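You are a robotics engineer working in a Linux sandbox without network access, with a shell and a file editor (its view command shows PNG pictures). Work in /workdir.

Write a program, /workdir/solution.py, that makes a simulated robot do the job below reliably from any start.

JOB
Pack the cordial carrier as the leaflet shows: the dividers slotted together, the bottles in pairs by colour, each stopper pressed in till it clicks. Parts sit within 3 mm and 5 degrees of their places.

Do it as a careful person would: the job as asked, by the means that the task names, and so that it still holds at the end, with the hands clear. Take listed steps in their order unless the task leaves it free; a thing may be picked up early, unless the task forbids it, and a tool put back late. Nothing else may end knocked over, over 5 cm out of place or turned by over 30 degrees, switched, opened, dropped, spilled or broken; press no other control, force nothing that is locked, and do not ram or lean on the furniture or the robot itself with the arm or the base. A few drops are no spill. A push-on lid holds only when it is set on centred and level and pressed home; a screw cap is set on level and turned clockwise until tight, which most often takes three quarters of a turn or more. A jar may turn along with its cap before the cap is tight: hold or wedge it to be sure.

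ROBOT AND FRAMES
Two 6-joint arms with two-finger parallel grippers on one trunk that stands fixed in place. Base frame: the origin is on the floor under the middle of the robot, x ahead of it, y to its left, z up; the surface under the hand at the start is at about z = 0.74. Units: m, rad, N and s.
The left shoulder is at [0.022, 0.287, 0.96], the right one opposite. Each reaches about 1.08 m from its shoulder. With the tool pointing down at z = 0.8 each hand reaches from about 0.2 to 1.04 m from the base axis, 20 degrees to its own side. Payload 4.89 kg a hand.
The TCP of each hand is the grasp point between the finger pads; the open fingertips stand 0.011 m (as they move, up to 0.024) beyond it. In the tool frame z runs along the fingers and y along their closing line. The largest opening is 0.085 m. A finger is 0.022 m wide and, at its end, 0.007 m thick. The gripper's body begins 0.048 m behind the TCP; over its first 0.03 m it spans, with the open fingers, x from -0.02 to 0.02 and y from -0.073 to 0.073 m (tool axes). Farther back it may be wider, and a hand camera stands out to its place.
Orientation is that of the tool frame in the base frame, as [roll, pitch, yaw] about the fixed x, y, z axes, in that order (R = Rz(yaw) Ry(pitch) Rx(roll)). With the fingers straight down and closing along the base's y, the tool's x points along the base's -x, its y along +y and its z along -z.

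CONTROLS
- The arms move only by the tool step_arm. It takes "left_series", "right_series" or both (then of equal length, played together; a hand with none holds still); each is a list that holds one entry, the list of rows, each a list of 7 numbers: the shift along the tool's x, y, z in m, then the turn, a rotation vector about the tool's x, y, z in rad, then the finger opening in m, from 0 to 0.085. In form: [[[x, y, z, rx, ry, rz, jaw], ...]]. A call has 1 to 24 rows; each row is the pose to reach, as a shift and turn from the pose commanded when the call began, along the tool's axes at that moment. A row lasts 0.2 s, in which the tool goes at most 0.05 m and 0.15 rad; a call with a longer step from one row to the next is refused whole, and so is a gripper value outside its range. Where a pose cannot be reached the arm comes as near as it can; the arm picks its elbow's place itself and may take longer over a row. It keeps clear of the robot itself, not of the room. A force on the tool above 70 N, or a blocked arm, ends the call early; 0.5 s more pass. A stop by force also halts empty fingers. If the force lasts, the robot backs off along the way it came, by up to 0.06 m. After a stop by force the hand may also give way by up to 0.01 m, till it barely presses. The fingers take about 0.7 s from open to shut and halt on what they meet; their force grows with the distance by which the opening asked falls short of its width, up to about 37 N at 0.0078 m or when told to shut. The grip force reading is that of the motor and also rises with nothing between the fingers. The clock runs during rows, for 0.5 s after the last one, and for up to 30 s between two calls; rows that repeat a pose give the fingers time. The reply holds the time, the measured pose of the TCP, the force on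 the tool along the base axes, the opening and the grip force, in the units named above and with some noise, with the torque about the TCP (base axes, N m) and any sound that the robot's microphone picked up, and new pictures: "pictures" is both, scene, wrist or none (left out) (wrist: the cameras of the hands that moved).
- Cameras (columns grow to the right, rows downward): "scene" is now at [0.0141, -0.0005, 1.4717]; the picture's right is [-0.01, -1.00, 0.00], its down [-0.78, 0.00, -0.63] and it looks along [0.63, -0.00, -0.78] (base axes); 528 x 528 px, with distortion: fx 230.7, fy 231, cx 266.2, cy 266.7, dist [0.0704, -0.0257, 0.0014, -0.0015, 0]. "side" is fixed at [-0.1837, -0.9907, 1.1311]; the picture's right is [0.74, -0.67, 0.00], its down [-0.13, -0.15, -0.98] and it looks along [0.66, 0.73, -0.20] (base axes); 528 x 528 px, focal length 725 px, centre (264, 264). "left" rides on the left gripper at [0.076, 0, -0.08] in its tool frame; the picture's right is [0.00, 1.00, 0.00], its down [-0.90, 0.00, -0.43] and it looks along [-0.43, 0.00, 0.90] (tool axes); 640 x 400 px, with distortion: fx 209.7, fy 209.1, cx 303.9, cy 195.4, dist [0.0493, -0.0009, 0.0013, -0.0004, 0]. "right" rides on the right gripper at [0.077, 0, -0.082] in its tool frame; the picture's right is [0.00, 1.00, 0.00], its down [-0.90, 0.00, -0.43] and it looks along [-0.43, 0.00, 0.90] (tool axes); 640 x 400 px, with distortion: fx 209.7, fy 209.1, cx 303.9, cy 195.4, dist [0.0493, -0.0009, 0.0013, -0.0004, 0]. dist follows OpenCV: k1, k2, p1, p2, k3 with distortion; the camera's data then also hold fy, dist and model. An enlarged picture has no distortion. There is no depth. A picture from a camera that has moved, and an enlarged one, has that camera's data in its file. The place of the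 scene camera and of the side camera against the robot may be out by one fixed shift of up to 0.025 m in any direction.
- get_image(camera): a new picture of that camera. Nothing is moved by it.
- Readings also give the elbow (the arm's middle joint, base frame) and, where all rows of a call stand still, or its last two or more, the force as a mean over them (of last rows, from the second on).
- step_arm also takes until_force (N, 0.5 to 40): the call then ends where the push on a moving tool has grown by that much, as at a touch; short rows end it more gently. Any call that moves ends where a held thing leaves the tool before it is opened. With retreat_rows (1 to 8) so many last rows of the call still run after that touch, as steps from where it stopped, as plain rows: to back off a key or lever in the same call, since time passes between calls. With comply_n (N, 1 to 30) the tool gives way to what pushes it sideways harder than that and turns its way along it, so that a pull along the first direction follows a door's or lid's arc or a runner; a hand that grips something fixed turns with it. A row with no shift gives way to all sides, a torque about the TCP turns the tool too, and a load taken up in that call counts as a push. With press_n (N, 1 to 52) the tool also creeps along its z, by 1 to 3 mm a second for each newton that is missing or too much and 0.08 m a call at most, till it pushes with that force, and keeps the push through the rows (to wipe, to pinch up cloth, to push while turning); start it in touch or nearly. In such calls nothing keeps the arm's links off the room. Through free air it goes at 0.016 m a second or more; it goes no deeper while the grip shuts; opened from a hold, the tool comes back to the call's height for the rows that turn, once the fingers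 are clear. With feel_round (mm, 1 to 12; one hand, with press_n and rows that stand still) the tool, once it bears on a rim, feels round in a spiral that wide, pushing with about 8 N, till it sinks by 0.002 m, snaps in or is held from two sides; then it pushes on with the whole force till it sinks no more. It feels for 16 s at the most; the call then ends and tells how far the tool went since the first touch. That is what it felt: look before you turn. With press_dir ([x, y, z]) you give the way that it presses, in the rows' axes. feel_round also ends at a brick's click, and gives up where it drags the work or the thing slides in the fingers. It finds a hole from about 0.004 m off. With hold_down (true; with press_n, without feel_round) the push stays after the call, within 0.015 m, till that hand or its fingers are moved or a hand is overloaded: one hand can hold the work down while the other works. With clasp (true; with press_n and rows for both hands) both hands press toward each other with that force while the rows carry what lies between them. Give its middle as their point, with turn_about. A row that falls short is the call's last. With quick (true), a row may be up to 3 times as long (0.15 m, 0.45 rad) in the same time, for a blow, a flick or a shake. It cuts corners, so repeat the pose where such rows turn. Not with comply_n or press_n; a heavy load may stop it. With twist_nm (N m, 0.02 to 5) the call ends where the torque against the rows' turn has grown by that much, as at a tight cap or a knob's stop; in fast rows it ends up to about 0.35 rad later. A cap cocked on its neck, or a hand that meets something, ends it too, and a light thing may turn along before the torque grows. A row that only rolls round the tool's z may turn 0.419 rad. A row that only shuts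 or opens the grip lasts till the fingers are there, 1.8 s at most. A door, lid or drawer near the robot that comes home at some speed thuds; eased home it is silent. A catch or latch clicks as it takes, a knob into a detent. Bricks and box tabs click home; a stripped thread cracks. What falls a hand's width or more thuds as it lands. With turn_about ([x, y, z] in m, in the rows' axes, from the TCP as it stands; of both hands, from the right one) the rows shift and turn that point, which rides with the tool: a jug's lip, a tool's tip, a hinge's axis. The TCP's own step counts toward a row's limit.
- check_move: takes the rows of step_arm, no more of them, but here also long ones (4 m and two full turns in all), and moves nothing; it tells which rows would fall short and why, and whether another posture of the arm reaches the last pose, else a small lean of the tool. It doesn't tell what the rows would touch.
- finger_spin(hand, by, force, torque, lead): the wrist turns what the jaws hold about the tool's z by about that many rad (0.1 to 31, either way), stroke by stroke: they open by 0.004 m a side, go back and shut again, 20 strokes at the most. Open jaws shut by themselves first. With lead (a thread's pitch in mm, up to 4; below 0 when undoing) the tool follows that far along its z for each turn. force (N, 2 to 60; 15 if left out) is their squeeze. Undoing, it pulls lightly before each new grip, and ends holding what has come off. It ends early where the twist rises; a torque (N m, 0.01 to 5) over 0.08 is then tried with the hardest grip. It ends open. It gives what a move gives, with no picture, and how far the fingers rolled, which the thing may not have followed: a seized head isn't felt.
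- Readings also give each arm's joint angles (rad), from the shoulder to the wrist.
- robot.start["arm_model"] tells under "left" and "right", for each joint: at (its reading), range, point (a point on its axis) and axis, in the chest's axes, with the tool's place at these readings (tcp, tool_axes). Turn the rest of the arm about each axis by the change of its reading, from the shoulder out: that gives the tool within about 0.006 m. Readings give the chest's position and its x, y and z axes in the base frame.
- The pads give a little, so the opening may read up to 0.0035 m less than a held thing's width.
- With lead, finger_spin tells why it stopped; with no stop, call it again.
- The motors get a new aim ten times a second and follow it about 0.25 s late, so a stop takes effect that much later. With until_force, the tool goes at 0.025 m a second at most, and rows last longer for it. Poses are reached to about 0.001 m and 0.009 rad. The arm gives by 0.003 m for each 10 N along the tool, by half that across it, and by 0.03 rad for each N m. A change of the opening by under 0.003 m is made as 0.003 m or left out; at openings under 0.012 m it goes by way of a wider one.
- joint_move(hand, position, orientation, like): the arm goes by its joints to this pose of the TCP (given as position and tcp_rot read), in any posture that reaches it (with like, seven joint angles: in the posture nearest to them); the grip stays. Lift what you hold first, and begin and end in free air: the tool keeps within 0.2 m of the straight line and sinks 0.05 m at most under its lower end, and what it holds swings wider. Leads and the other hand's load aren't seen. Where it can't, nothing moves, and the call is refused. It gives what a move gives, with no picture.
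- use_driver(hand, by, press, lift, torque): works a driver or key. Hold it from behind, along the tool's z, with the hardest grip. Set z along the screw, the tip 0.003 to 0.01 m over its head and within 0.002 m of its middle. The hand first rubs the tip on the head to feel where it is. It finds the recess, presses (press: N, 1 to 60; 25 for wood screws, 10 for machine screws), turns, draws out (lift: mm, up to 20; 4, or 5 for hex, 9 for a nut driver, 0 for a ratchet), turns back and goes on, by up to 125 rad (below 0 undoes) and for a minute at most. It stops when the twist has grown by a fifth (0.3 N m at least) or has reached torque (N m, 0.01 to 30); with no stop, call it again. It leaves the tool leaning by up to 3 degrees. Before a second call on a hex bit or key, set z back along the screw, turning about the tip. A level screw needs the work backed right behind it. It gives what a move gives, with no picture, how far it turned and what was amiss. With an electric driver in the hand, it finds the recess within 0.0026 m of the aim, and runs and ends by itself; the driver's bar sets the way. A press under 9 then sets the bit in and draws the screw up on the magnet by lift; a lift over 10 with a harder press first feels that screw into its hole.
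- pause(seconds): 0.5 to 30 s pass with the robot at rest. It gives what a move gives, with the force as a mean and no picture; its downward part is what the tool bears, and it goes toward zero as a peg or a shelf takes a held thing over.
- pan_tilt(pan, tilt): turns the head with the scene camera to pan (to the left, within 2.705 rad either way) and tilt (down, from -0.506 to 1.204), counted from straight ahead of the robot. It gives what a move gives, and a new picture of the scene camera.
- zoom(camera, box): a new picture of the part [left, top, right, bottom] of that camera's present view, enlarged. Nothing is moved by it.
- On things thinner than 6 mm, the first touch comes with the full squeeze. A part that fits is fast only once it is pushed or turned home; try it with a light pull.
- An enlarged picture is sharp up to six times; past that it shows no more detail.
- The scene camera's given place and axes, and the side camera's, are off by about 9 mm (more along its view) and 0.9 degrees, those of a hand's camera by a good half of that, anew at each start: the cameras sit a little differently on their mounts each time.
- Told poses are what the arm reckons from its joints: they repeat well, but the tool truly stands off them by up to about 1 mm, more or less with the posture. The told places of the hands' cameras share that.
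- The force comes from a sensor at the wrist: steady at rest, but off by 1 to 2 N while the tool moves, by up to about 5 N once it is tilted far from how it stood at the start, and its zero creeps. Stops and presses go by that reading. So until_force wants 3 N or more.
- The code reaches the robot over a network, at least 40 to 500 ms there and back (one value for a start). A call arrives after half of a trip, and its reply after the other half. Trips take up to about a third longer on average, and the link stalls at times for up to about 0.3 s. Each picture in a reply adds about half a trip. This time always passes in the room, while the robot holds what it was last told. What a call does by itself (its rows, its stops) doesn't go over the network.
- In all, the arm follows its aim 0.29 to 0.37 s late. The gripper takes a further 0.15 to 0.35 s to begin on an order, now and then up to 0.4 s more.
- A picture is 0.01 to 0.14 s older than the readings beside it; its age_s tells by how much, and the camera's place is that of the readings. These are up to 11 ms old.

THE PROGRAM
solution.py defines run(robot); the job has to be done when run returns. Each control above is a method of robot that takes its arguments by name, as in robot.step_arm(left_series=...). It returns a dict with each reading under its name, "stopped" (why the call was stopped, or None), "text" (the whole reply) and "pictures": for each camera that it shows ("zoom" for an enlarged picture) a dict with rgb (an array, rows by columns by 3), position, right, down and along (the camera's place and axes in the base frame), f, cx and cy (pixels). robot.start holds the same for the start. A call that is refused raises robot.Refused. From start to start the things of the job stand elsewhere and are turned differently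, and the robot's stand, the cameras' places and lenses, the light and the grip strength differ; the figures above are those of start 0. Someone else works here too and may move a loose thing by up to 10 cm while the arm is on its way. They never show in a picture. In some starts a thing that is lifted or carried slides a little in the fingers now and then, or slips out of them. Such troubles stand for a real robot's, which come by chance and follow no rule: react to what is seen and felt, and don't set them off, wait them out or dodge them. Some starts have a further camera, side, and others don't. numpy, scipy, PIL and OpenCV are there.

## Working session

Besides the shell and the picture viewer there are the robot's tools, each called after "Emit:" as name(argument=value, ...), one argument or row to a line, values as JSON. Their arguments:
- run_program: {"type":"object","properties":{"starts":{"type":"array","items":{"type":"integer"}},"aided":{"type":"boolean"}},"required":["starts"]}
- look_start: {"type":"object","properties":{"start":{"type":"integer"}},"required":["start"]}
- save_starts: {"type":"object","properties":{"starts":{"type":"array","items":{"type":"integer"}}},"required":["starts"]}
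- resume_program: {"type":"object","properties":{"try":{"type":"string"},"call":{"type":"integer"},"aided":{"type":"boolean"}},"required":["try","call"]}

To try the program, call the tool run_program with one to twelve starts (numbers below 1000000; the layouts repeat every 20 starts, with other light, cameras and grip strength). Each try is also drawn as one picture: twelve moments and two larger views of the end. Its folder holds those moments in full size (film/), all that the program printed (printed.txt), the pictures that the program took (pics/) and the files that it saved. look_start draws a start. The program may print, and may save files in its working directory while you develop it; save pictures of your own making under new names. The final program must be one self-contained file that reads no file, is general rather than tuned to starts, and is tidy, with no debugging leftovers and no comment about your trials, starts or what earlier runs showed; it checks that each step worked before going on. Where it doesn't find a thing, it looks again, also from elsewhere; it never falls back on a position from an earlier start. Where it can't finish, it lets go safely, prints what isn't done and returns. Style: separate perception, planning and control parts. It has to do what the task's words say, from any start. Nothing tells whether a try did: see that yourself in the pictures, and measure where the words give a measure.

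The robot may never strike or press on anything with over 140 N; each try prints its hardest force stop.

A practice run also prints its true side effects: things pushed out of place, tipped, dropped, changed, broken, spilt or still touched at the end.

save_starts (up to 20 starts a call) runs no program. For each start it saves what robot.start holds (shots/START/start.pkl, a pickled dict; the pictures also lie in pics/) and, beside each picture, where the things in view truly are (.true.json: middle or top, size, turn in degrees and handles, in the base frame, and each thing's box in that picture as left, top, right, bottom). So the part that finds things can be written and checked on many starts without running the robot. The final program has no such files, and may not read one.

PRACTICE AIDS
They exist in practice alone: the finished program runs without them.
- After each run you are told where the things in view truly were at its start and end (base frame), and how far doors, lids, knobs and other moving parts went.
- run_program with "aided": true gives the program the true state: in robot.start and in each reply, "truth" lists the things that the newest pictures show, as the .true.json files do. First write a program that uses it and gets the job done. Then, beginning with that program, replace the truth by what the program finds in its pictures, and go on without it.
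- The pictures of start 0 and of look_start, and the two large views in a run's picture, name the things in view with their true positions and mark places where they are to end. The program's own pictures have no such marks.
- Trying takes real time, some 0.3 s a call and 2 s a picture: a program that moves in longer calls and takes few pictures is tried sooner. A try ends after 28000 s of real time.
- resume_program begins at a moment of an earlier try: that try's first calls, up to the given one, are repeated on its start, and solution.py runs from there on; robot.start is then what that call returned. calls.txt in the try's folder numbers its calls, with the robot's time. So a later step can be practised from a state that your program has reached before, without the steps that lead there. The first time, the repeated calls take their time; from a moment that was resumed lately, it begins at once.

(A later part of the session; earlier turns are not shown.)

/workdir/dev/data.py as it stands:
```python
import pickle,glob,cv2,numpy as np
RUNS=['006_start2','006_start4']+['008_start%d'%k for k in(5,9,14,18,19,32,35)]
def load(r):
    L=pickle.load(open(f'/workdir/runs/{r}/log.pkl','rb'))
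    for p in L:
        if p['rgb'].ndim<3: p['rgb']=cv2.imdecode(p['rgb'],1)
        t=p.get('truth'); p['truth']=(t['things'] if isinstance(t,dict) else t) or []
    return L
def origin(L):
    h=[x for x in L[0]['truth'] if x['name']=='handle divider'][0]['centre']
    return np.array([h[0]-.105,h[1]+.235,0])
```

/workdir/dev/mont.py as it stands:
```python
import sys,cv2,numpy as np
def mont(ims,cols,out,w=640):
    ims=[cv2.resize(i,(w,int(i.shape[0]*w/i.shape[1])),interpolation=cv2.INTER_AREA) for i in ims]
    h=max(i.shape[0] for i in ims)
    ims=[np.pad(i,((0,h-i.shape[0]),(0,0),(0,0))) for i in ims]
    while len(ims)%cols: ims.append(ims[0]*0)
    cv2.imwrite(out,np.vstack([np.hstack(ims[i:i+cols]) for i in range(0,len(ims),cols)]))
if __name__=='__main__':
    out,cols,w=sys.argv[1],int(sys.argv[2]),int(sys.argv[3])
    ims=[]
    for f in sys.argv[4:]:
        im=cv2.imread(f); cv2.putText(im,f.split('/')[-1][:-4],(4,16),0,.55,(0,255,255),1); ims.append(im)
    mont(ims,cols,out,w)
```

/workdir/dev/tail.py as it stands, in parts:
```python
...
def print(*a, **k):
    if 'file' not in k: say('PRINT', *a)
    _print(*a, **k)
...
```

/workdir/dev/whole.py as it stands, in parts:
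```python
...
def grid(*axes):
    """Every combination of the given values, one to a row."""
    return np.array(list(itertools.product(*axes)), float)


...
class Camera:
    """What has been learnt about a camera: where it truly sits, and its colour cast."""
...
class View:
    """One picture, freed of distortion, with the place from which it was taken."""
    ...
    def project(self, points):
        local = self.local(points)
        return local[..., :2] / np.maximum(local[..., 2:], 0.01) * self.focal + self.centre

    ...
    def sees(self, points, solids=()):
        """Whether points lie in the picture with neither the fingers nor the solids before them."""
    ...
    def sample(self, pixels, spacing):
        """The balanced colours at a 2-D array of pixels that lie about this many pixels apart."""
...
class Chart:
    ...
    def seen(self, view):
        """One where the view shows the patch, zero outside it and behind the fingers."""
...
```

Emit:
run_program(
  starts=[122,142,162,182,114,118,112,115],
  aided=true,
)

```text
start 122: the program ran to its end; ended at 1207 s after 707 calls; force stops 0; side effects: none; picture: runs/028_start122/film.png
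truly, at the start (base frame, m): short divider middle [0.69, -0.2, 0.782], turned 0.0 degrees; short divider middle [0.69, -0.26, 0.782], turned 0.0 degrees; handle divider middle [0.825, -0.28, 0.818], turned -90.0 degrees; elderflower gift bottle middle [0.671, 0.318, 0.81], turned -69.0 degrees; elderflower gift bottle middle [0.645, 0.134, 0.81], turned -99.0 degrees; rosehip gift bottle middle [0.66, 0.205, 0.81], turned -90.0 degrees; rosehip gift bottle middle [0.735, 0.215, 0.81], turned -47.0 degrees; sloe gift bottle middle [0.77, 0.29, 0.81], turned -90.0 degrees; sloe gift bottle middle [0.77, 0.12, 0.81], turned -90.0 degrees; cork stopper middle [0.563, -0.427, 0.754], turned -65.0 degrees; cork stopper middle [0.641, -0.305, 0.765], turned 149.0 degrees; cork stopper middle [0.696, -0.493, 0.754], turned 124.0 degrees; cork stopper middle [0.69, -0.341, 0.769], turned -90.0 degrees; cork stopper middle [0.797, -0.396, 0.763], turned 88.0 degrees; cork stopper middle [0.748, -0.341, 0.769], turned -90.0 degrees; bottle carrier middle [0.72, -0.045, 0.786], turned -90.0 degrees
truly, at the end (base frame, m): short divider middle [0.719, -0.018, 0.79], turned 0.0 degrees; short divider middle [0.719, -0.074, 0.79], turned 0.0 degrees; handle divider middle [0.72, -0.046, 0.826], turned -90.0 degrees; elderflower gift bottle middle [0.748, 0.011, 0.818], turned -86.0 degrees; elderflower gift bottle middle [0.693, 0.011, 0.818], turned -114.0 degrees; rosehip gift bottle middle [0.748, -0.045, 0.818], turned -105.0 degrees; rosehip gift bottle middle [0.692, -0.046, 0.818], turned -67.0 degrees; sloe gift bottle middle [0.748, -0.102, 0.818], turned -120.0 degrees; sloe gift bottle middle [0.692, -0.102, 0.818], turned -112.0 degrees; cork stopper middle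 [0.692, -0.102, 0.877], turned -127.0 degrees; cork stopper middle [0.748, 0.011, 0.877], turned -107.0 degrees; cork stopper middle [0.692, -0.046, 0.877], turned -50.0 degrees; cork stopper middle [0.748, -0.102, 0.877], turned -77.0 degrees; cork stopper middle [0.693, 0.011, 0.877], turned 124.0 degrees; cork stopper middle [0.748, -0.045, 0.877], turned -75.0 degrees
The carrier is packed.

start 142: the program ran to its end; ended at 1463 s after 854 calls; force stops 0; side effects: none; picture: runs/028_start142/film.png
truly, at the start (base frame, m): short divider middle [0.69, -0.2, 0.782], turned 0.0 degrees; short divider middle [0.69, -0.26, 0.782], turned 0.0 degrees; handle divider middle [0.825, -0.28, 0.818], turned -90.0 degrees; elderflower gift bottle middle [0.671, 0.318, 0.81], turned -69.0 degrees; elderflower gift bottle middle [0.645, 0.134, 0.81], turned -99.0 degrees; rosehip gift bottle middle [0.66, 0.205, 0.81], turned -90.0 degrees; rosehip gift bottle middle [0.735, 0.215, 0.81], turned -47.0 degrees; sloe gift bottle middle [0.77, 0.29, 0.81], turned -90.0 degrees; sloe gift bottle middle [0.77, 0.12, 0.81], turned -90.0 degrees; cork stopper middle [0.563, -0.427, 0.754], turned -65.0 degrees; cork stopper middle [0.641, -0.305, 0.765], turned 149.0 degrees; cork stopper middle [0.696, -0.493, 0.754], turned 124.0 degrees; cork stopper middle [0.69, -0.341, 0.769], turned -90.0 degrees; cork stopper middle [0.797, -0.396, 0.763], turned 88.0 degrees; cork stopper middle [0.748, -0.341, 0.769], turned -90.0 degrees; bottle carrier middle [0.72, -0.045, 0.786], turned -90.0 degrees
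truly, at the end (base frame, m): short divider middle [0.721, -0.017, 0.79], turned 0.0 degrees; short divider middle [0.721, -0.074, 0.79], turned 0.0 degrees; handle divider middle [0.721, -0.046, 0.826], turned -90.0 degrees; elderflower gift bottle middle [0.693, 0.013, 0.818], turned -101.0 degrees; elderflower gift bottle middle [0.749, 0.012, 0.818], turned -98.0 degrees; rosehip gift bottle middle [0.749, -0.046, 0.818], turned -105.0 degrees; rosehip gift bottle middle [0.691, -0.046, 0.818], turned -64.0 degrees; sloe gift bottle middle [0.692, -0.103, 0.818], turned -120.0 degrees; sloe gift bottle middle [0.748, -0.1, 0.818], turned -107.0 degrees; cork stopper middle [0.692, -0.103, 0.877], turned -144.0 degrees; cork stopper middle [0.749, 0.012, 0.877], turned -108.0 degrees; cork stopper middle [0.691, -0.046, 0.877], turned -48.0 degrees; cork stopper middle [0.749, -0.046, 0.877], turned -74.0 degrees; cork stopper middle [0.693, 0.013, 0.877], turned 109.0 degrees; cork stopper middle [0.748, -0.1, 0.877], turned -72.0 degrees
stopper of the far purple bottle: the stopper slipped out of the fingers
stopper of the near purple bottle: the fingers did not get round the stopper
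stopper of the near purple bottle: the fingers did not get round the stopper
stopper of the near purple bottle: the fingers did not get round the stopper
stopper of the near purple bottle: the fingers did not get round the stopper
stopper of the near purple bottle: the fingers did not get round the stopper
The carrier is packed.

start 162: the program ran to its end; ended at 1316 s after 783 calls; force stops 0; side effects: none; picture: runs/028_start162/film.png
truly, at the start (base frame, m): short divider middle [0.69, -0.2, 0.782], turned 0.0 degrees; short divider middle [0.69, -0.26, 0.782], turned 0.0 degrees; handle divider middle [0.825, -0.28, 0.818], turned -90.0 degrees; elderflower gift bottle middle [0.671, 0.318, 0.81], turned -69.0 degrees; elderflower gift bottle middle [0.645, 0.134, 0.81], turned -99.0 degrees; rosehip gift bottle middle [0.66, 0.205, 0.81], turned -90.0 degrees; rosehip gift bottle middle [0.735, 0.215, 0.81], turned -47.0 degrees; sloe gift bottle middle [0.77, 0.29, 0.81], turned -90.0 degrees; sloe gift bottle middle [0.77, 0.12, 0.81], turned -90.0 degrees; cork stopper middle [0.563, -0.426, 0.754], turned -65.0 degrees; cork stopper middle [0.641, -0.305, 0.765], turned 150.0 degrees; cork stopper middle [0.696, -0.492, 0.754], turned 124.0 degrees; cork stopper middle [0.69, -0.341, 0.769], turned -90.0 degrees; cork stopper middle [0.798, -0.396, 0.763], turned 88.0 degrees; cork stopper middle [0.748, -0.341, 0.769], turned -90.0 degrees; bottle carrier middle [0.72, -0.045, 0.786], turned -90.0 degrees
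truly, at the end (base frame, m): short divider middle [0.72, -0.015, 0.79], turned 0.0 degrees; short divider middle [0.72, -0.072, 0.79], turned 0.0 degrees; handle divider middle [0.72, -0.043, 0.826], turned -90.0 degrees; elderflower gift bottle middle [0.692, 0.012, 0.818], turned -97.0 degrees; elderflower gift bottle middle [0.749, 0.012, 0.818], turned -101.0 degrees; rosehip gift bottle middle [0.75, -0.043, 0.818], turned -104.0 degrees; rosehip gift bottle middle [0.692, -0.044, 0.818], turned -62.0 degrees; sloe gift bottle middle [0.691, -0.101, 0.818], turned -120.0 degrees; sloe gift bottle middle [0.748, -0.1, 0.818], turned -104.0 degrees; cork stopper middle [0.691, -0.101, 0.877], turned -122.0 degrees; cork stopper middle [0.749, 0.012, 0.877], turned -109.0 degrees; cork stopper middle [0.692, -0.044, 0.877], turned -59.0 degrees; cork stopper middle [0.75, -0.043, 0.877], turned -61.0 degrees; cork stopper middle [0.692, 0.012, 0.877], turned 124.0 degrees; cork stopper middle [0.748, -0.1, 0.877], turned -77.0 degrees
The carrier is packed.

start 182: the program ran to its end; ended at 1224 s after 732 calls; force stops 1, the hardest at 70 N; side effects: none; picture: runs/028_start182/film.png
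truly, at the start (base frame, m): short divider middle [0.69, -0.2, 0.782], turned 0.0 degrees; short divider middle [0.69, -0.26, 0.782], turned 0.0 degrees; handle divider middle [0.825, -0.28, 0.818], turned -90.0 degrees; elderflower gift bottle middle [0.671, 0.318, 0.81], turned -69.0 degrees; elderflower gift bottle middle [0.645, 0.134, 0.81], turned -99.0 degrees; rosehip gift bottle middle [0.66, 0.205, 0.81], turned -90.0 degrees; rosehip gift bottle middle [0.735, 0.215, 0.81], turned -47.0 degrees; sloe gift bottle middle [0.77, 0.29, 0.81], turned -90.0 degrees; sloe gift bottle middle [0.77, 0.12, 0.81], turned -90.0 degrees; cork stopper middle [0.563, -0.426, 0.754], turned -65.0 degrees; cork stopper middle [0.641, -0.305, 0.765], turned 150.0 degrees; cork stopper middle [0.696, -0.492, 0.754], turned 124.0 degrees; cork stopper middle [0.69, -0.341, 0.769], turned -90.0 degrees; cork stopper middle [0.798, -0.396, 0.763], turned 88.0 degrees; cork stopper middle [0.748, -0.341, 0.769], turned -90.0 degrees; bottle carrier middle [0.72, -0.045, 0.786], turned -90.0 degrees
truly, at the end (base frame, m): short divider middle [0.72, -0.017, 0.79], turned 0.0 degrees; short divider middle [0.72, -0.074, 0.79], turned 0.0 degrees; handle divider middle [0.72, -0.045, 0.826], turned -90.0 degrees; elderflower gift bottle middle [0.747, 0.01, 0.818], turned -86.0 degrees; elderflower gift bottle middle [0.691, 0.011, 0.818], turned -113.0 degrees; rosehip gift bottle middle [0.748, -0.045, 0.818], turned -105.0 degrees; rosehip gift bottle middle [0.69, -0.044, 0.818], turned -62.0 degrees; sloe gift bottle middle [0.691, -0.102, 0.818], turned -120.0 degrees; sloe gift bottle middle [0.749, -0.101, 0.818], turned -104.0 degrees; cork stopper middle [0.691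, -0.102, 0.877], turned 143.0 degrees; cork stopper middle [0.747, 0.01, 0.877], turned -116.0 degrees; cork stopper middle [0.69, -0.044, 0.877], turned -49.0 degrees; cork stopper middle [0.749, -0.101, 0.877], turned -74.0 degrees; cork stopper middle [0.691, 0.011, 0.877], turned 107.0 degrees; cork stopper middle [0.748, -0.045, 0.877], turned -75.0 degrees
stopper of the near purple bottle: the right hand was stopped: stopped in row 1 (right hand): the force on the tool passed its limit at 70 N (the readings are from after the stop); the commanded pose is now the measured one
The carrier is packed.

start 114: the program ran to its end; ended at 18 s after 18 calls; force stops 0; side effects: none; picture: runs/028_start114/film.png
truly, at the start (base frame, m): short divider middle [0.79, -0.15, 0.782], turned 0.0 degrees; short divider middle [0.79, -0.21, 0.782], turned 0.0 degrees; handle divider middle [0.925, -0.23, 0.818], turned -90.0 degrees; elderflower gift bottle middle [0.76, 0.34, 0.81], turned -90.0 degrees; elderflower gift bottle middle [0.76, 0.17, 0.81], turned -90.0 degrees; rosehip gift bottle middle [0.76, 0.255, 0.81], turned -90.0 degrees; rosehip gift bottle middle [0.87, 0.255, 0.81], turned -90.0 degrees; sloe gift bottle middle [0.888, 0.323, 0.81], turned -135.0 degrees; sloe gift bottle middle [0.87, 0.17, 0.81], turned -90.0 degrees; cork stopper middle [0.671, -0.398, 0.754], turned 97.0 degrees; cork stopper middle [0.67, -0.293, 0.754], turned -124.0 degrees; cork stopper middle [0.805, -0.441, 0.752], turned -173.0 degrees; cork stopper middle [0.79, -0.291, 0.769], turned -90.0 degrees; cork stopper middle [0.868, -0.421, 0.751], turned 27.0 degrees; cork stopper middle [0.848, -0.291, 0.769], turned -90.0 degrees; bottle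 carrier middle [0.82, 0.005, 0.786], turned -90.0 degrees
truly, at the end (base frame, m): short divider middle [0.79, -0.15, 0.782], turned 0.0 degrees; short divider middle [0.79, -0.21, 0.782], turned 0.0 degrees; handle divider middle [0.925, -0.23, 0.818], turned -90.0 degrees; elderflower gift bottle middle [0.76, 0.34, 0.81], turned -90.0 degrees; elderflower gift bottle middle [0.76, 0.17, 0.81], turned -90.0 degrees; rosehip gift bottle middle [0.76, 0.255, 0.81], turned -90.0 degrees; rosehip gift bottle middle [0.87, 0.255, 0.81], turned -90.0 degrees; sloe gift bottle middle [0.888, 0.323, 0.81], turned -135.0 degrees; sloe gift bottle middle [0.87, 0.17, 0.81], turned -90.0 degrees; cork stopper middle [0.671, -0.398, 0.754], turned 97.0 degrees; cork stopper middle [0.67, -0.293, 0.754], turned -124.0 degrees; cork stopper middle [0.805, -0.441, 0.752], turned -173.0 degrees; cork stopper middle [0.79, -0.291, 0.769], turned -90.0 degrees; cork stopper middle [0.868, -0.421, 0.751], turned 27.0 degrees; cork stopper middle [0.848, -0.291, 0.769], turned -90.0 degrees
Giving up: the carrier is nowhere to be seen
Not done: left short divider, right short divider, handle divider, far yellow bottle, near yellow bottle, far red bottle, near red bottle, far purple bottle, near purple bottle, stopper of the far yellow bottle, stopper of the far red bottle, stopper of the far purple bottle, stopper of the near yellow bottle, stopper of the near red bottle, stopper of the near purple bottle

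start 118: the program ran to its end; ended at 1134 s after 662 calls; force stops 0; side effects: none; picture: runs/028_start118/film.png
truly, at the start (base frame, m): short divider middle [0.59, -0.05, 0.782], turned 0.0 degrees; short divider middle [0.59, -0.11, 0.782], turned 0.0 degrees; handle divider middle [0.725, -0.13, 0.818], turned -90.0 degrees; elderflower gift bottle middle [0.541, 0.571, 0.763], turned 0.0 degrees; elderflower gift bottle middle [0.539, 0.268, 0.81], turned 127.0 degrees; rosehip gift bottle middle [0.56, 0.355, 0.81], turned -90.0 degrees; rosehip gift bottle middle [0.7, 0.342, 0.81], turned 9.0 degrees; sloe gift bottle middle [0.64, 0.436, 0.81], turned -120.0 degrees; sloe gift bottle middle [0.698, 0.272, 0.81], turned -118.0 degrees; cork stopper middle [0.472, -0.305, 0.754], turned -108.0 degrees; cork stopper middle [0.475, -0.168, 0.751], turned 74.0 degrees; cork stopper middle [0.59, -0.249, 0.769], turned -90.0 degrees; cork stopper middle [0.59, -0.191, 0.769], turned -90.0 degrees; cork stopper middle [0.658, -0.304, 0.754], turned -68.0 degrees; cork stopper middle [0.657, -0.144, 0.763], turned -7.0 degrees; bottle carrier middle [0.62, 0.105, 0.786], turned -90.0 degrees
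truly, at the end (base frame, m): short divider middle [0.621, 0.133, 0.79], turned 0.0 degrees; short divider middle [0.621, 0.077, 0.79], turned 0.0 degrees; handle divider middle [0.62, 0.105, 0.826], turned -90.0 degrees; elderflower gift bottle middle [0.592, 0.161, 0.818], turned -101.0 degrees; elderflower gift bottle middle [0.649, 0.162, 0.818], turned 126.0 degrees; rosehip gift bottle middle [0.592, 0.105, 0.818], turned -120.0 degrees; rosehip gift bottle middle [0.649, 0.105, 0.818], turned -6.0 degrees; sloe gift bottle middle [0.649, 0.048, 0.818], turned -161.0 degrees; sloe gift bottle middle [0.593, 0.048, 0.818], turned -132.0 degrees; cork stopper middle [0.649, 0.162, 0.877], turned -62.0 degrees; cork stopper middle [0.593, 0.048, 0.877], turned -62.0 degrees; cork stopper middle [0.649, 0.048, 0.877], turned -73.0 degrees; cork stopper middle [0.592, 0.161, 0.877], turned -73.0 degrees; cork stopper middle [0.649, 0.105, 0.877], turned -37.0 degrees; cork stopper middle [0.592, 0.105, 0.877], turned -133.0 degrees
The carrier is packed.

start 112: the program ran to its end; ended at 1169 s after 665 calls; force stops 0; side effects: none; picture: runs/028_start112/film.png
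truly, at the start (base frame, m): short divider middle [0.74, -0.2, 0.782], turned 0.0 degrees; short divider middle [0.74, -0.26, 0.782], turned 0.0 degrees; handle divider middle [0.875, -0.28, 0.818], turned -90.0 degrees; elderflower gift bottle middle [0.685, 0.321, 0.81], turned 58.0 degrees; elderflower gift bottle middle [0.69, 0.124, 0.81], turned 8.0 degrees; rosehip gift bottle middle [0.697, 0.22, 0.81], turned -60.0 degrees; rosehip gift bottle middle [0.788, 0.213, 0.81], turned 166.0 degrees; sloe gift bottle middle [0.821, 0.427, 0.763], turned 1.0 degrees; sloe gift bottle middle [0.8, 0.098, 0.81], turned 139.0 degrees; cork stopper middle [0.709, -0.443, 0.765], turned 28.0 degrees; cork stopper middle [0.619, -0.383, 0.754], turned -143.0 degrees; cork stopper middle [0.74, -0.399, 0.769], turned -90.0 degrees; cork stopper middle [0.74, -0.341, 0.769], turned -90.0 degrees; cork stopper middle [0.827, -0.454, 0.754], turned 111.0 degrees; cork stopper middle [0.829, -0.338, 0.765], turned 3.0 degrees; bottle carrier middle [0.77, -0.045, 0.786], turned -90.0 degrees
truly, at the end (base frame, m): short divider middle [0.771, -0.016, 0.79], turned 0.0 degrees; short divider middle [0.771, -0.072, 0.79], turned 0.0 degrees; handle divider middle [0.77, -0.044, 0.826], turned -90.0 degrees; elderflower gift bottle middle [0.743, 0.011, 0.818], turned 29.0 degrees; elderflower gift bottle middle [0.799, 0.012, 0.818], turned 6.0 degrees; rosehip gift bottle middle [0.743, -0.044, 0.818], turned -73.0 degrees; rosehip gift bottle middle [0.799, -0.045, 0.818], turned 152.0 degrees; sloe gift bottle middle [0.742, -0.1, 0.818], turned -127.0 degrees; sloe gift bottle middle [0.798, -0.101, 0.818], turned 126.0 degrees; cork stopper middle [0.799, 0.012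, 0.877], turned 103.0 degrees; cork stopper middle [0.742, -0.1, 0.877], turned -78.0 degrees; cork stopper middle [0.743, 0.011, 0.877], turned -62.0 degrees; cork stopper middle [0.743, -0.044, 0.877], turned -61.0 degrees; cork stopper middle [0.799, -0.045, 0.877], turned 136.0 degrees; cork stopper middle [0.798, -0.101, 0.877], turned 19.0 degrees
stopper of the far yellow bottle: the fingers did not shut on the stopper as they should
The carrier is packed.

start 115: the program ran to its end; ended at 993 s after 583 calls; force stops 0; side effects: none; picture: runs/028_start115/film.png
truly, at the start (base frame, m): short divider middle [0.74, -0.15, 0.782], turned 0.0 degrees; short divider middle [0.74, -0.21, 0.782], turned 0.0 degrees; handle divider middle [0.875, -0.23, 0.818], turned -90.0 degrees; elderflower gift bottle middle [0.693, 0.371, 0.81], turned -115.0 degrees; elderflower gift bottle middle [0.699, 0.18, 0.81], turned 49.0 degrees; rosehip gift bottle middle [0.71, 0.255, 0.81], turned -90.0 degrees; rosehip gift bottle middle [0.82, 0.255, 0.81], turned -90.0 degrees; sloe gift bottle middle [0.797, 0.329, 0.81], turned 134.0 degrees; sloe gift bottle middle [0.8, 0.185, 0.81], turned -86.0 degrees; cork stopper middle [0.583, -0.359, 0.754], turned -66.0 degrees; cork stopper middle [0.616, -0.269, 0.754], turned -62.0 degrees; cork stopper middle [0.74, -0.349, 0.769], turned -90.0 degrees; cork stopper middle [0.743, -0.244, 0.763], turned 178.0 degrees; cork stopper middle [0.781, -0.415, 0.752], turned 179.0 degrees; cork stopper middle [0.798, -0.291, 0.769], turned -90.0 degrees; bottle carrier middle [0.77, 0.005, 0.786], turned -90.0 degrees
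truly, at the end (base frame, m): short divider middle [0.772, 0.032, 0.79], turned 0.0 degrees; short divider middle [0.772, -0.025, 0.79], turned 0.0 degrees; handle divider middle [0.772, 0.003, 0.826], turned -90.0 degrees; elderflower gift bottle middle [0.743, 0.061, 0.818], turned -134.0 degrees; elderflower gift bottle middle [0.799, 0.061, 0.818], turned 47.0 degrees; rosehip gift bottle middle [0.799, 0.004, 0.818], turned -113.0 degrees; rosehip gift bottle middle [0.741, 0.003, 0.818], turned -105.0 degrees; sloe gift bottle middle [0.798, -0.052, 0.818], turned 102.0 degrees; sloe gift bottle middle [0.742, -0.052, 0.818], turned -100.0 degrees; cork stopper middle [0.799, 0.004, 0.877], turned -37.0 degrees; cork stopper middle [0.799, 0.061, 0.877], turned -33.0 degrees; cork stopper middle [0.798, -0.052, 0.877], turned -77.0 degrees; cork stopper middle [0.741, 0.003, 0.877], turned 138.0 degrees; cork stopper middle [0.742, -0.052, 0.877], turned -86.0 degrees; cork stopper middle [0.743, 0.061, 0.877], turned -61.0 degrees
The carrier is packed.
```

```bash
cd /workdir && cat runs/028_start114/log.txt | cut -c1-150 | head -12; python dev/calls.py 028_start114 0 8 | cut -c1-160; echo; grep -n "near purple" runs/028_start182/log.txt | cut -c1-170; echo; grep "near purple" runs/028_start142/log.txt | cut -c1-170; cat dev/pv.py | head -20
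```

```text
6 7 find_mat 0.20 [416.6,300.3,751.0] [-25.0,-0.0,0.0] 
7 7 find_carrier carrie 0.04 [423.5,323.5,786.0] t0[-26.0,-0.0,0.0] 
9 9 find_mat 0.65 [576.6,-154.4,751.0] [-0.0,-0.0,0.0] 
10 9 find_carrier carrie 0.09 [724.0,-66.2,786.0] t0[-14.0,-0.0,0.0] 
12 12 find_mat 0.68 [563.7,-137.0,751.0] [0.0,-0.0,0.0] 
13 12 find_carrier carrie 0.06 [713.9,-11.1,786.0] t0[42.0,-0.0,0.0] 
15 14 find_mat 0.75 [585.8,-162.2,751.0] [-0.0,-0.0,0.0] 
16 14 find_carrier carrie 0.12 [745.1,-11.3,786.0] t0[-1.0,-0.0,0.0] 
18 17 find_mat 0.75 [581.7,-157.9,751.0] [-1.0,-0.0,0.0] 
19 17 find_carrier carrie 0.10 [733.4,-66.1,786.0] t0[-19.0,-0.0,0.0] 
19 17 PRINT Giving up: the carrier is nowhere to be seen
19 17 PRINT Not done: left short divider, right short divider, handle divider, far yellow bottle, near yellow bottle, far red bottle, near red bottle,
0 start {}
1 l 2  aim [0.402 0.598 1.08 ] [ 0.  0. -0.] err [ 0.1 -0.   0. ] 0.1 w85 F [ 0. -0. -0.]   ["left joints allow a turn about the tool's z of: [2.094, -3.84]"]
2 l 3  aim [0.4  0.56 1.08] [0. 0. 0.] err [-0.7 -0.4  0.2] 0.2 w85 F [ 0.  0. -0.]   ["left joints allow a turn about the tool's z of: [2.269, -3.665]"]
3 r 2  aim [ 0.639 -0.28   1.08 ] [-0.1  0.   0. ] err [-0.1  0.2 -0.1] 0.0 w85 F [ 0. -1. -0.]   ["right joints allow a turn about the tool's z of: [2.967, -2.
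4 r 13  aim [ 0.4  -0.56  1.08] [-0.  0.  0.] err [0.5 0.4 0.2] 0.0 w85 F [ 0. -0. -1.]   ["right joints allow a turn about the tool's z of: [3.665, -2.269]"]
5 get_image {'camera': 'scene'}
6 zoom {'camera': 'scene', 'box': [46, 285, 285, 524]}
7 pan_tilt {'pan': 0.0, 'tilt': 0.75}
8 get_image {'camera': 'scene'}

101:342 529 plan_step near purple bottle left [31.0,-0.0,0.0]>[-0.0,-0.0,0.0] cost 0.7 
207:665 1094 plan_step stopper of the near purple bottle right DETOUR [105.0,50.0,0.0]>[150.0,-25.0,0.0] cost 17.4 
210:679 1125 PRINT stopper of the near purple bottle: the right hand was stopped: stopped in row 1 (right hand): the force on the tool passed its limit at 70 N (the readi
215:692 1147 plan_step stopper of the near purple bottle right [-140.0,40.0,0.0]>[15.0,-50.0,0.0] cost 9.8 

353 547 plan_step near purple bottle left [32.0,-0.0,0.0]>[0.0,-0.0,0.0] cost 0.7 
666 1098 plan_step stopper of the near purple bottle right DETOUR [104.0,50.0,0.0]>[150.0,-25.0,0.0] cost 17.4 
677 1126 PRINT stopper of the near purple bottle: the fingers did not get round the stopper
690 1148 plan_step stopper of the near purple bottle right DETOUR [104.0,50.0,0.0]>[150.0,-25.0,0.0] cost 17.4 
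699 1170 PRINT stopper of the near purple bottle: the fingers did not get round the stopper
712 1192 plan_step stopper of the near purple bottle right DETOUR [105.0,50.0,0.0]>[150.0,-25.0,0.0] cost 17.3 
719 1211 PRINT stopper of the near purple bottle: the fingers did not get round the stopper
732 1233 plan_step stopper of the near purple bottle right DETOUR [104.0,50.0,0.0]>[150.0,-25.0,0.0] cost 17.3 
741 1254 PRINT stopper of the near purple bottle: the fingers did not get round the stopper
754 1276 plan_step stopper of the near purple bottle right DETOUR [105.0,50.0,0.0]>[150.0,-25.0,0.0] cost 17.3 
763 1296 PRINT stopper of the near purple bottle: the fingers did not get round the stopper
776 1318 plan_step stopper of the near purple bottle right DETOUR [104.0,50.0,0.0]>[150.0,-25.0,0.0] cost 17.4 
809 1379 plan_step stopper of the near purple bottle left [-30.0,-18.0,0.0]>[46.0,50.0,0.0] cost 10.4 
"""pv.py cols width RUN:i RUN:i ... -> pics/a.png (pictures of calls)"""
import sys,pickle,cv2; sys.path.insert(0,'/workdir/dev')
from mont import mont
Ls={}; ims=[]
for a in sys.argv[3:]:
    if ':' in a: run,a=a.split(':')
    if run not in Ls: Ls={run:pickle.load(open('/workdir/runs/'+run+'/log.pkl','rb'))}
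    for p in Ls[run][int(a)][2]['pictures'].values():
        im=cv2.imdecode(p['rgb'],1)[...,::-1].copy()
        if im.shape[0]==im.shape[1]: im=cv2.copyMakeBorder(im,0,0,0,int(im.shape[0]*.6),0)
        cv2.putText(im,a,(4,24),0,.9,(0,255,255),2); ims.append(im)
mont(ims,int(sys.argv[1]),'/workdir/pics/a.png',int(sys.argv[2]))
```

```bash
cd /workdir && python dev/pv.py 2 640 028_start114:5 8; python dev/calls.py 028_start182 666 680 | cut -c1-120; sed -n '208,209p' runs/028_start182/log.txt | cut -c1-150; python dev/calls.py 028_start142 670 677 | cut -c1-120;  awk '$1>=666 && $1<=677' runs/028_start142/log.txt | cut -c1-150
```

```text
666 l 23  aim [0.399 0.562 1.079] [ 0.  0. -0.] err [ 0.3  0.1 -0.7] 0.3 w0 F [ 0. -1. -1.]   ["left joints allow a turn
667 r 2  aim [ 0.4   -0.56   1.081] [-0.2 -0.1  0. ] err [ 0.  -0.1  0. ] 0.0 w39 F [ 0. -0. -0.]   ["right joints allow
668 r 18  aim [ 0.551 -0.382  1.081] [104.9  50.    0. ] err [-0.2  0.1  0.1] 0.2 w39 F [ 0. -0. -1.]   ["right joints a
669 r 10  aim [ 0.551 -0.382  0.794] [104.9  50.    0. ] err [-0.4  0.1 -0.3] 0.2 w39 F [ 0. -1. -1.]   ["right joints a
670 zoom {'camera': 'right', 'box': [245, 174, 358, 245]}
671 r 2  aim [ 0.551 -0.381  0.795] [105.1  49.9   0.1] err [ 0.4 -0.3  0.4] 0.0 w39 F [ 1. -0. -1.]   ["right joints al
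672 r 2  aim [ 0.55  -0.381  0.794] [105.1  49.9   0.1] err [-0.2 -0.2 -0.3] 0.0 w39 F [ 1. -1. -2.]   ["right joints al
673 r 2  aim [ 0.55  -0.382  0.795] [105.1  49.9   0.1] err [-0.1  0.2  0.3] 0.0 w39 F [ 0. -0. -1.]   ["right joints al
674 r 20 7 aim [ 0.56  -0.414  0.765] [104.8  50.    0. ] err [0.4 0.7 1.7] 0.3 w39 F [-2.  2.  3.]   ["right joints all
675 r 2  aim [ 0.559 -0.414  0.766] [104.4  49.9  -0.3] err [0.5 0.3 1.2] 0.3 w39 F [1. 1. 5.]   ["right joints allow a 
676 r 2  aim [ 0.56  -0.414  0.765] [104.9  50.   -0.1] err [-0.1  0.   1.3] 0.5 w39 F [1. 1. 8.]   ["right joints allow
677 r 2  aim [ 0.56  -0.414  0.765] [105.2  49.9   0.5] err [ 0.1 -0.1  1.6] 0.6 w39 F [ 0.  3. 13.]   ["right joints al
678 r 2  aim [ 0.56  -0.414  0.767] [104.7  49.9  -0.3] err [-0.3  0.5 -3.1] 0.4 w24 F [0. 0. 0.]  stopped in row 1  ["r
679 r 10  aim [ 0.559 -0.414  1.035] [105.1  49.8   0.2] err [-0.9 -0.1 -0.3] 0.0 w24 F [ 0. -0. -2.]   ["right joints a
680 r 18  aim [ 0.733 -0.215  1.035] [-0.  0.  0.] err [-0.6  0.5  0.6] 0.3 w24 F [ 0. -1. -0.]   ["right joints allow a
671 1112 find_again stoppe 0.66 [562.8,-426.6,754.6] t180 ERR[-0.2,-0.6,0.6] T180 moved[-0.1,0.9,0.1] fill 0.78 
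679 1125 EVENT [] stopped in row 1 (right hand): the force on the tool passed its limit at 70 N (the readings are from after the stop); the commande
670 r 10  aim [ 0.552 -0.382  0.794] [103.9  50.    0. ] err [ 0.6 -0.2 -0.9] 0.2 w40 F [ 2.  2. -0.]   ["right joints a
671 zoom {'camera': 'right', 'box': [246, 167, 360, 238]}
672 r 2  aim [ 0.552 -0.382  0.794] [103.6  50.1   0.2] err [0.4 0.7 0.6] 0.3 w40 F [ 2.  2. -1.]   ["right joints allow
673 r 2  aim [ 0.552 -0.381  0.794] [103.7  49.9  -0. ] err [-0.1  0.   0. ] 0.3 w40 F [ 2.  1. -1.]   ["right joints al
674 r 2  aim [ 0.552 -0.381  0.794] [103.6  50.    0.2] err [0.1 0.  0. ] 0.3 w40 F [ 2.  1. -1.]   ["right joints allow
675 r 20 7 aim [ 0.56  -0.415  0.765] [103.4  50.    0. ] err [-0.5  0.7  1.6] 0.2 w40 F [2. 2. 0.]  stopped in row 20 [
676 r 6  aim [ 0.551 -0.381  0.796] [103.1  50.   -0.3] err [ 0.2 -0.1  0.2] 0.1 w40 F [ 2.  1. -1.]   ["right joints al
677 r 9  aim [ 0.552 -0.381  1.035] [103.2  50.   -0.2] err [-1.1  0.1 -0.2] 0.0 w40 F [ 2.  1. -1.]   ["right joints al
666 1098 plan_step stopper of the near purple bottle right DETOUR [104.0,50.0,0.0]>[150.0,-25.0,0.0] cost 17.4 
672 1116 find_again stoppe 0.75 [562.8,-427.1,754.3] t180 ERR[-0.2,-0.1,0.3] T180 moved[-0.8,0.5,0.1] fill 0.86 
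677 1126 PRINT stopper of the near purple bottle: the fingers did not get round the stopper
```

View /workdir/pics/a.png

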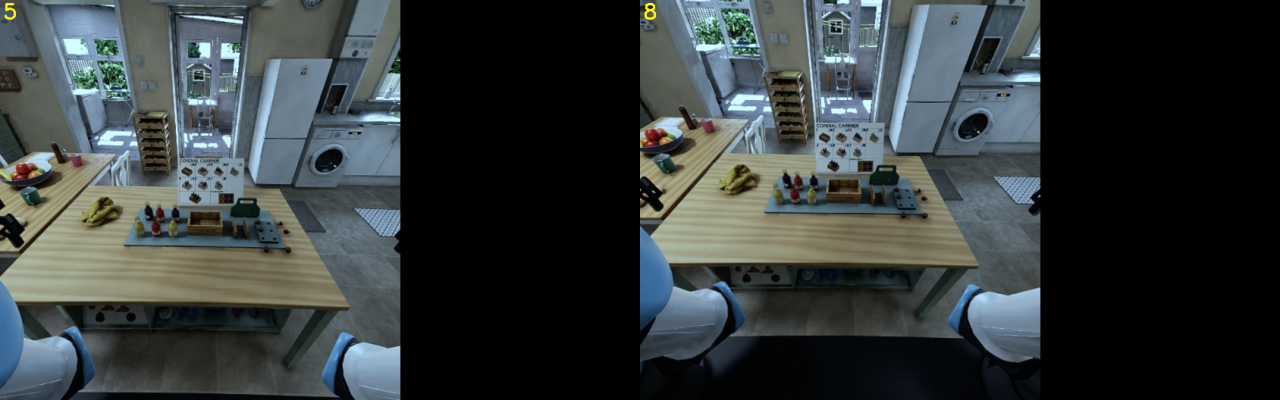

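```bash
cd /workdir/dev && cat > cast.py <<'P'
from lib import *
import pickle,re,os
os.chdir('/workdir'); D=[]; seen=set()
def unpack(p): return {**p,'rgb':cv2.imdecode(p['rgb'],1)}
for d in sorted(glob.glob('runs/*/log.pkl'))[::-1]:
    s=int(d.split('start')[1].split('/')[0])
    if s in seen: continue
    L=pickle.load(open(d,'rb')); t=L[0][2].get('truth'); t=t['things'] if isinstance(t,dict) else t
    if not t or 'scene' not in L[0][2].get('pictures',{}): continue
    h=[x for x in t if x['name']=='handle divider']
    if not h: continue
    h=h[0]['centre']; o=np.array([h[0]-.085,h[1]+.235,.751]); pics={}
    for n,kw,r in L[1:]:
        if n=='get_image' and kw['camera'] not in pics: pics[kw['camera']]=r['pictures'][kw['camera']]
    if 'scene' not in pics: continue
    seen.add(s); txt=open(d.replace('log.pkl','log.txt')).read() if os.path.exists(d.replace('log.pkl','log.txt')) else ''
    m=re.findall(r'calibrate right.* mat (\[[^]]*\])',txt)
    D.append(dict(s=s,o=o,pics=pics,mat=np.array(eval(m[0]))-o*1000 if m else None))
pickle.dump(D,open('dev/cast.pkl','wb'))
M=np.array([d['mat'] for d in D if d['mat'] is not None]); print(len(D),len(M),'mat err mean',M.mean(0),'sd',M.std(0),'min',M.min(0),'max',M.max(0)); print([(d['s'],d['mat']) for d in D if d['s'] in(142,182)])
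for cam in('scene','right','left'):
    A=[]
    for d in D:
        if cam in d['pics']:
            v=View(unpack(d['pics'][cam]),Camera()); pts=d['o']+grid(np.linspace(-.13,.13,30),np.linspace(-.37,.37,60),[0])
            rgb=v.sample(v.project(pts)[None],1)[0][v.sees(pts)]; c=np.median(rgb/rgb.mean(1,keepdims=True).clip(1),0)*np.median(rgb.mean(1)); T=c.sum()+30
            A.append((d['s'],(c[0]-c[1])/T,(c[1]-c[2])/T,c.mean()))
    A=np.array(A); ch=np.hypot(A[:,1],A[:,2]); print(cam,len(A),'mean',A[:,1:].mean(0).round(3).tolist(),'sd',A[:,1:].std(0).round(3).tolist(),'worst',[(int(A[i,0]),*A[i,1:].round(3).tolist()) for i in np.argsort(-ch)[:5]],'bright',A[:,3].min(),A[:,3].max())
P
OMP_NUM_THREADS=1 timeout 560 python cast.py
```

```text
Traceback (most recent call last):
  File "/workdir/dev/cast.py", line 8, in <module>
    L=pickle.load(open(d,'rb')); t=L[0][2].get('truth'); t=t['things'] if isinstance(t,dict) else t
                                   ~~~~^^^
KeyError: 2
```

```bash
cd /workdir/dev && sed -i "s|sorted(glob.glob('runs/\*/log.pkl'))\[::-1\]|[x for x in sorted(glob.glob('runs/*/log.pkl'))[::-1] if x>'runs/009']|; s|L=pickle.load(open(d,'rb')); t=L|L=pickle.load(open(d,'rb'))\n    if not isinstance(L[0],tuple): continue\n    t=L|" cast.py && OMP_NUM_THREADS=1 timeout 560 python cast.py
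```

```text
75 74 mat err mean [0.94 0.68 0.82] sd [1.19 2.11 0.78] min [-1.5 -2.6 -2.1] max [3.4 5.9 2.4]
[(182, array([ 1.8, -0.4,  0.8])), (142, array([ 1.9, -0.9,  0.5]))]
scene 75 mean [0.015, 0.019, 71.428] sd [0.016, 0.018, 12.325] worst [(122, 0.046, 0.04, 57.854), (2, 0.047, 0.038, 66.247), (14, 0.046, 0.036, 59.739), (6, 0.029, 0.051, 77.07), (73, 0.038, 0.043, 43.201)] bright 43.2013053894043 108.8681869506836
right 74 mean [0.0, 0.005, 87.757] sd [0.014, 0.016, 16.474] worst [(122, 0.056, 0.035, 63.563), (68, -0.032, -0.03, 86.882), (62, 0.016, 0.036, 82.488), (112, -0.027, -0.026, 81.869), (58, -0.024, -0.029, 118.254)] bright 53.85215377807617 138.60873413085938
left 74 mean [0.0, 0.004, 83.993] sd [0.012, 0.015, 15.543] worst [(62, 0.008, 0.039, 64.164), (8, 0.018, 0.031, 75.268), (68, -0.026, -0.023, 67.623), (14, 0.023, 0.025, 75.951), (1, 0.003, 0.031, 51.389)] bright 51.3889274597168 124.16891479492188
```

```bash
cd /workdir/dev && cat > cast2.py <<'P'
from lib import *
import pickle
L=pickle.load(open('/workdir/runs/028_start114/log.pkl','rb')); D=pickle.load(open('cast.pkl','rb')); print(114 in [d['s'] for d in D])
unpack=lambda p:{**p,'rgb':cv2.imdecode(p['rgb'],1)}
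for name,p in [*L[0][2]['pictures'].items(),('scene5',L[5][2]['pictures']['scene'])]:
    v=View(unpack(p),Camera()); pts=np.array([.84,.005,.751])+grid(np.linspace(-.13,.13,30),np.linspace(-.37,.37,60),[0])
    rgb=v.sample(v.project(pts)[None],1)[0][v.sees(pts)]
    if len(rgb)<50: continue
    T=rgb.sum(1)+30; w,s=(rgb[:,0]-rgb[:,1])/T,(rgb[:,1]-rgb[:,2])/T
    H,a,b=np.histogram2d(w,s,np.arange(-.2,.3,.01)); i,j=np.unravel_index(cv2.GaussianBlur(H,(0,0),1).argmax(),H.shape); print(name,len(rgb),'mode %.3f %.3f'%(a[i]+.005,b[j]+.005),'median %.3f %.3f'%(np.median(w),np.median(s)))
A=[]
for d in D:
    v=View(unpack(d['pics']['scene']),Camera()); pts=d['o']+grid(np.linspace(-.13,.13,30),np.linspace(-.37,.37,60),[0])
    rgb=v.sample(v.project(pts)[None],1)[0]; T=rgb.sum(1)+30; w,s=(rgb[:,0]-rgb[:,1])/T,(rgb[:,1]-rgb[:,2])/T
    H,a,b=np.histogram2d(w,s,np.arange(-.2,.3,.005)); i,j=np.unravel_index(cv2.GaussianBlur(H,(0,0),1.5).argmax(),H.shape); A.append((d['s'],a[i]+.0025,b[j]+.0025))
A=np.array(A); print(A[:,1:].mean(0)*100,A[:,1:].std(0)*100); print([(int(x[0]),round(x[1],3).item(),round(x[2],3).item()) for x in A[np.argsort(-np.hypot(A[:,1],A[:,2]))[:8]]])
P
OMP_NUM_THREADS=1 timeout 560 python cast2.py; grep -h "find_mat" ../runs/02[058]*/log.txt | awk '$1<8{printf "%s ",$4}'
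```

```text
True
scene 1800 mode -0.065 -0.045 median -0.047 -0.026
right 1800 mode -0.005 -0.015 median 0.013 0.002
left 1446 mode -0.005 -0.005 median 0.018 0.004
side 1800 mode -0.005 -0.015 median 0.064 0.020
scene5 1800 mode -0.065 -0.045 median -0.047 -0.028
[-0.42  0.32] [1.41 1.54]
[(114, -0.062, -0.047), (7, -0.042, 0.003), (82, -0.027, -0.027), (73, 0.023, 0.028), (42, 0.023, 0.028), (54, -0.027, -0.017), (122, 0.023, 0.023), (102, 0.013, 0.028)]
0.62 0.50 0.57 0.56 0.48 0.45 0.56 0.51 0.58 0.48 0.56 0.50 0.52 0.60 0.60 0.58 0.50 0.47 0.42 0.50 0.51 0.55 0.33 0.59 0.59 0.20 0.58 0.61 0.44 0.54 0.53 0.53 
```

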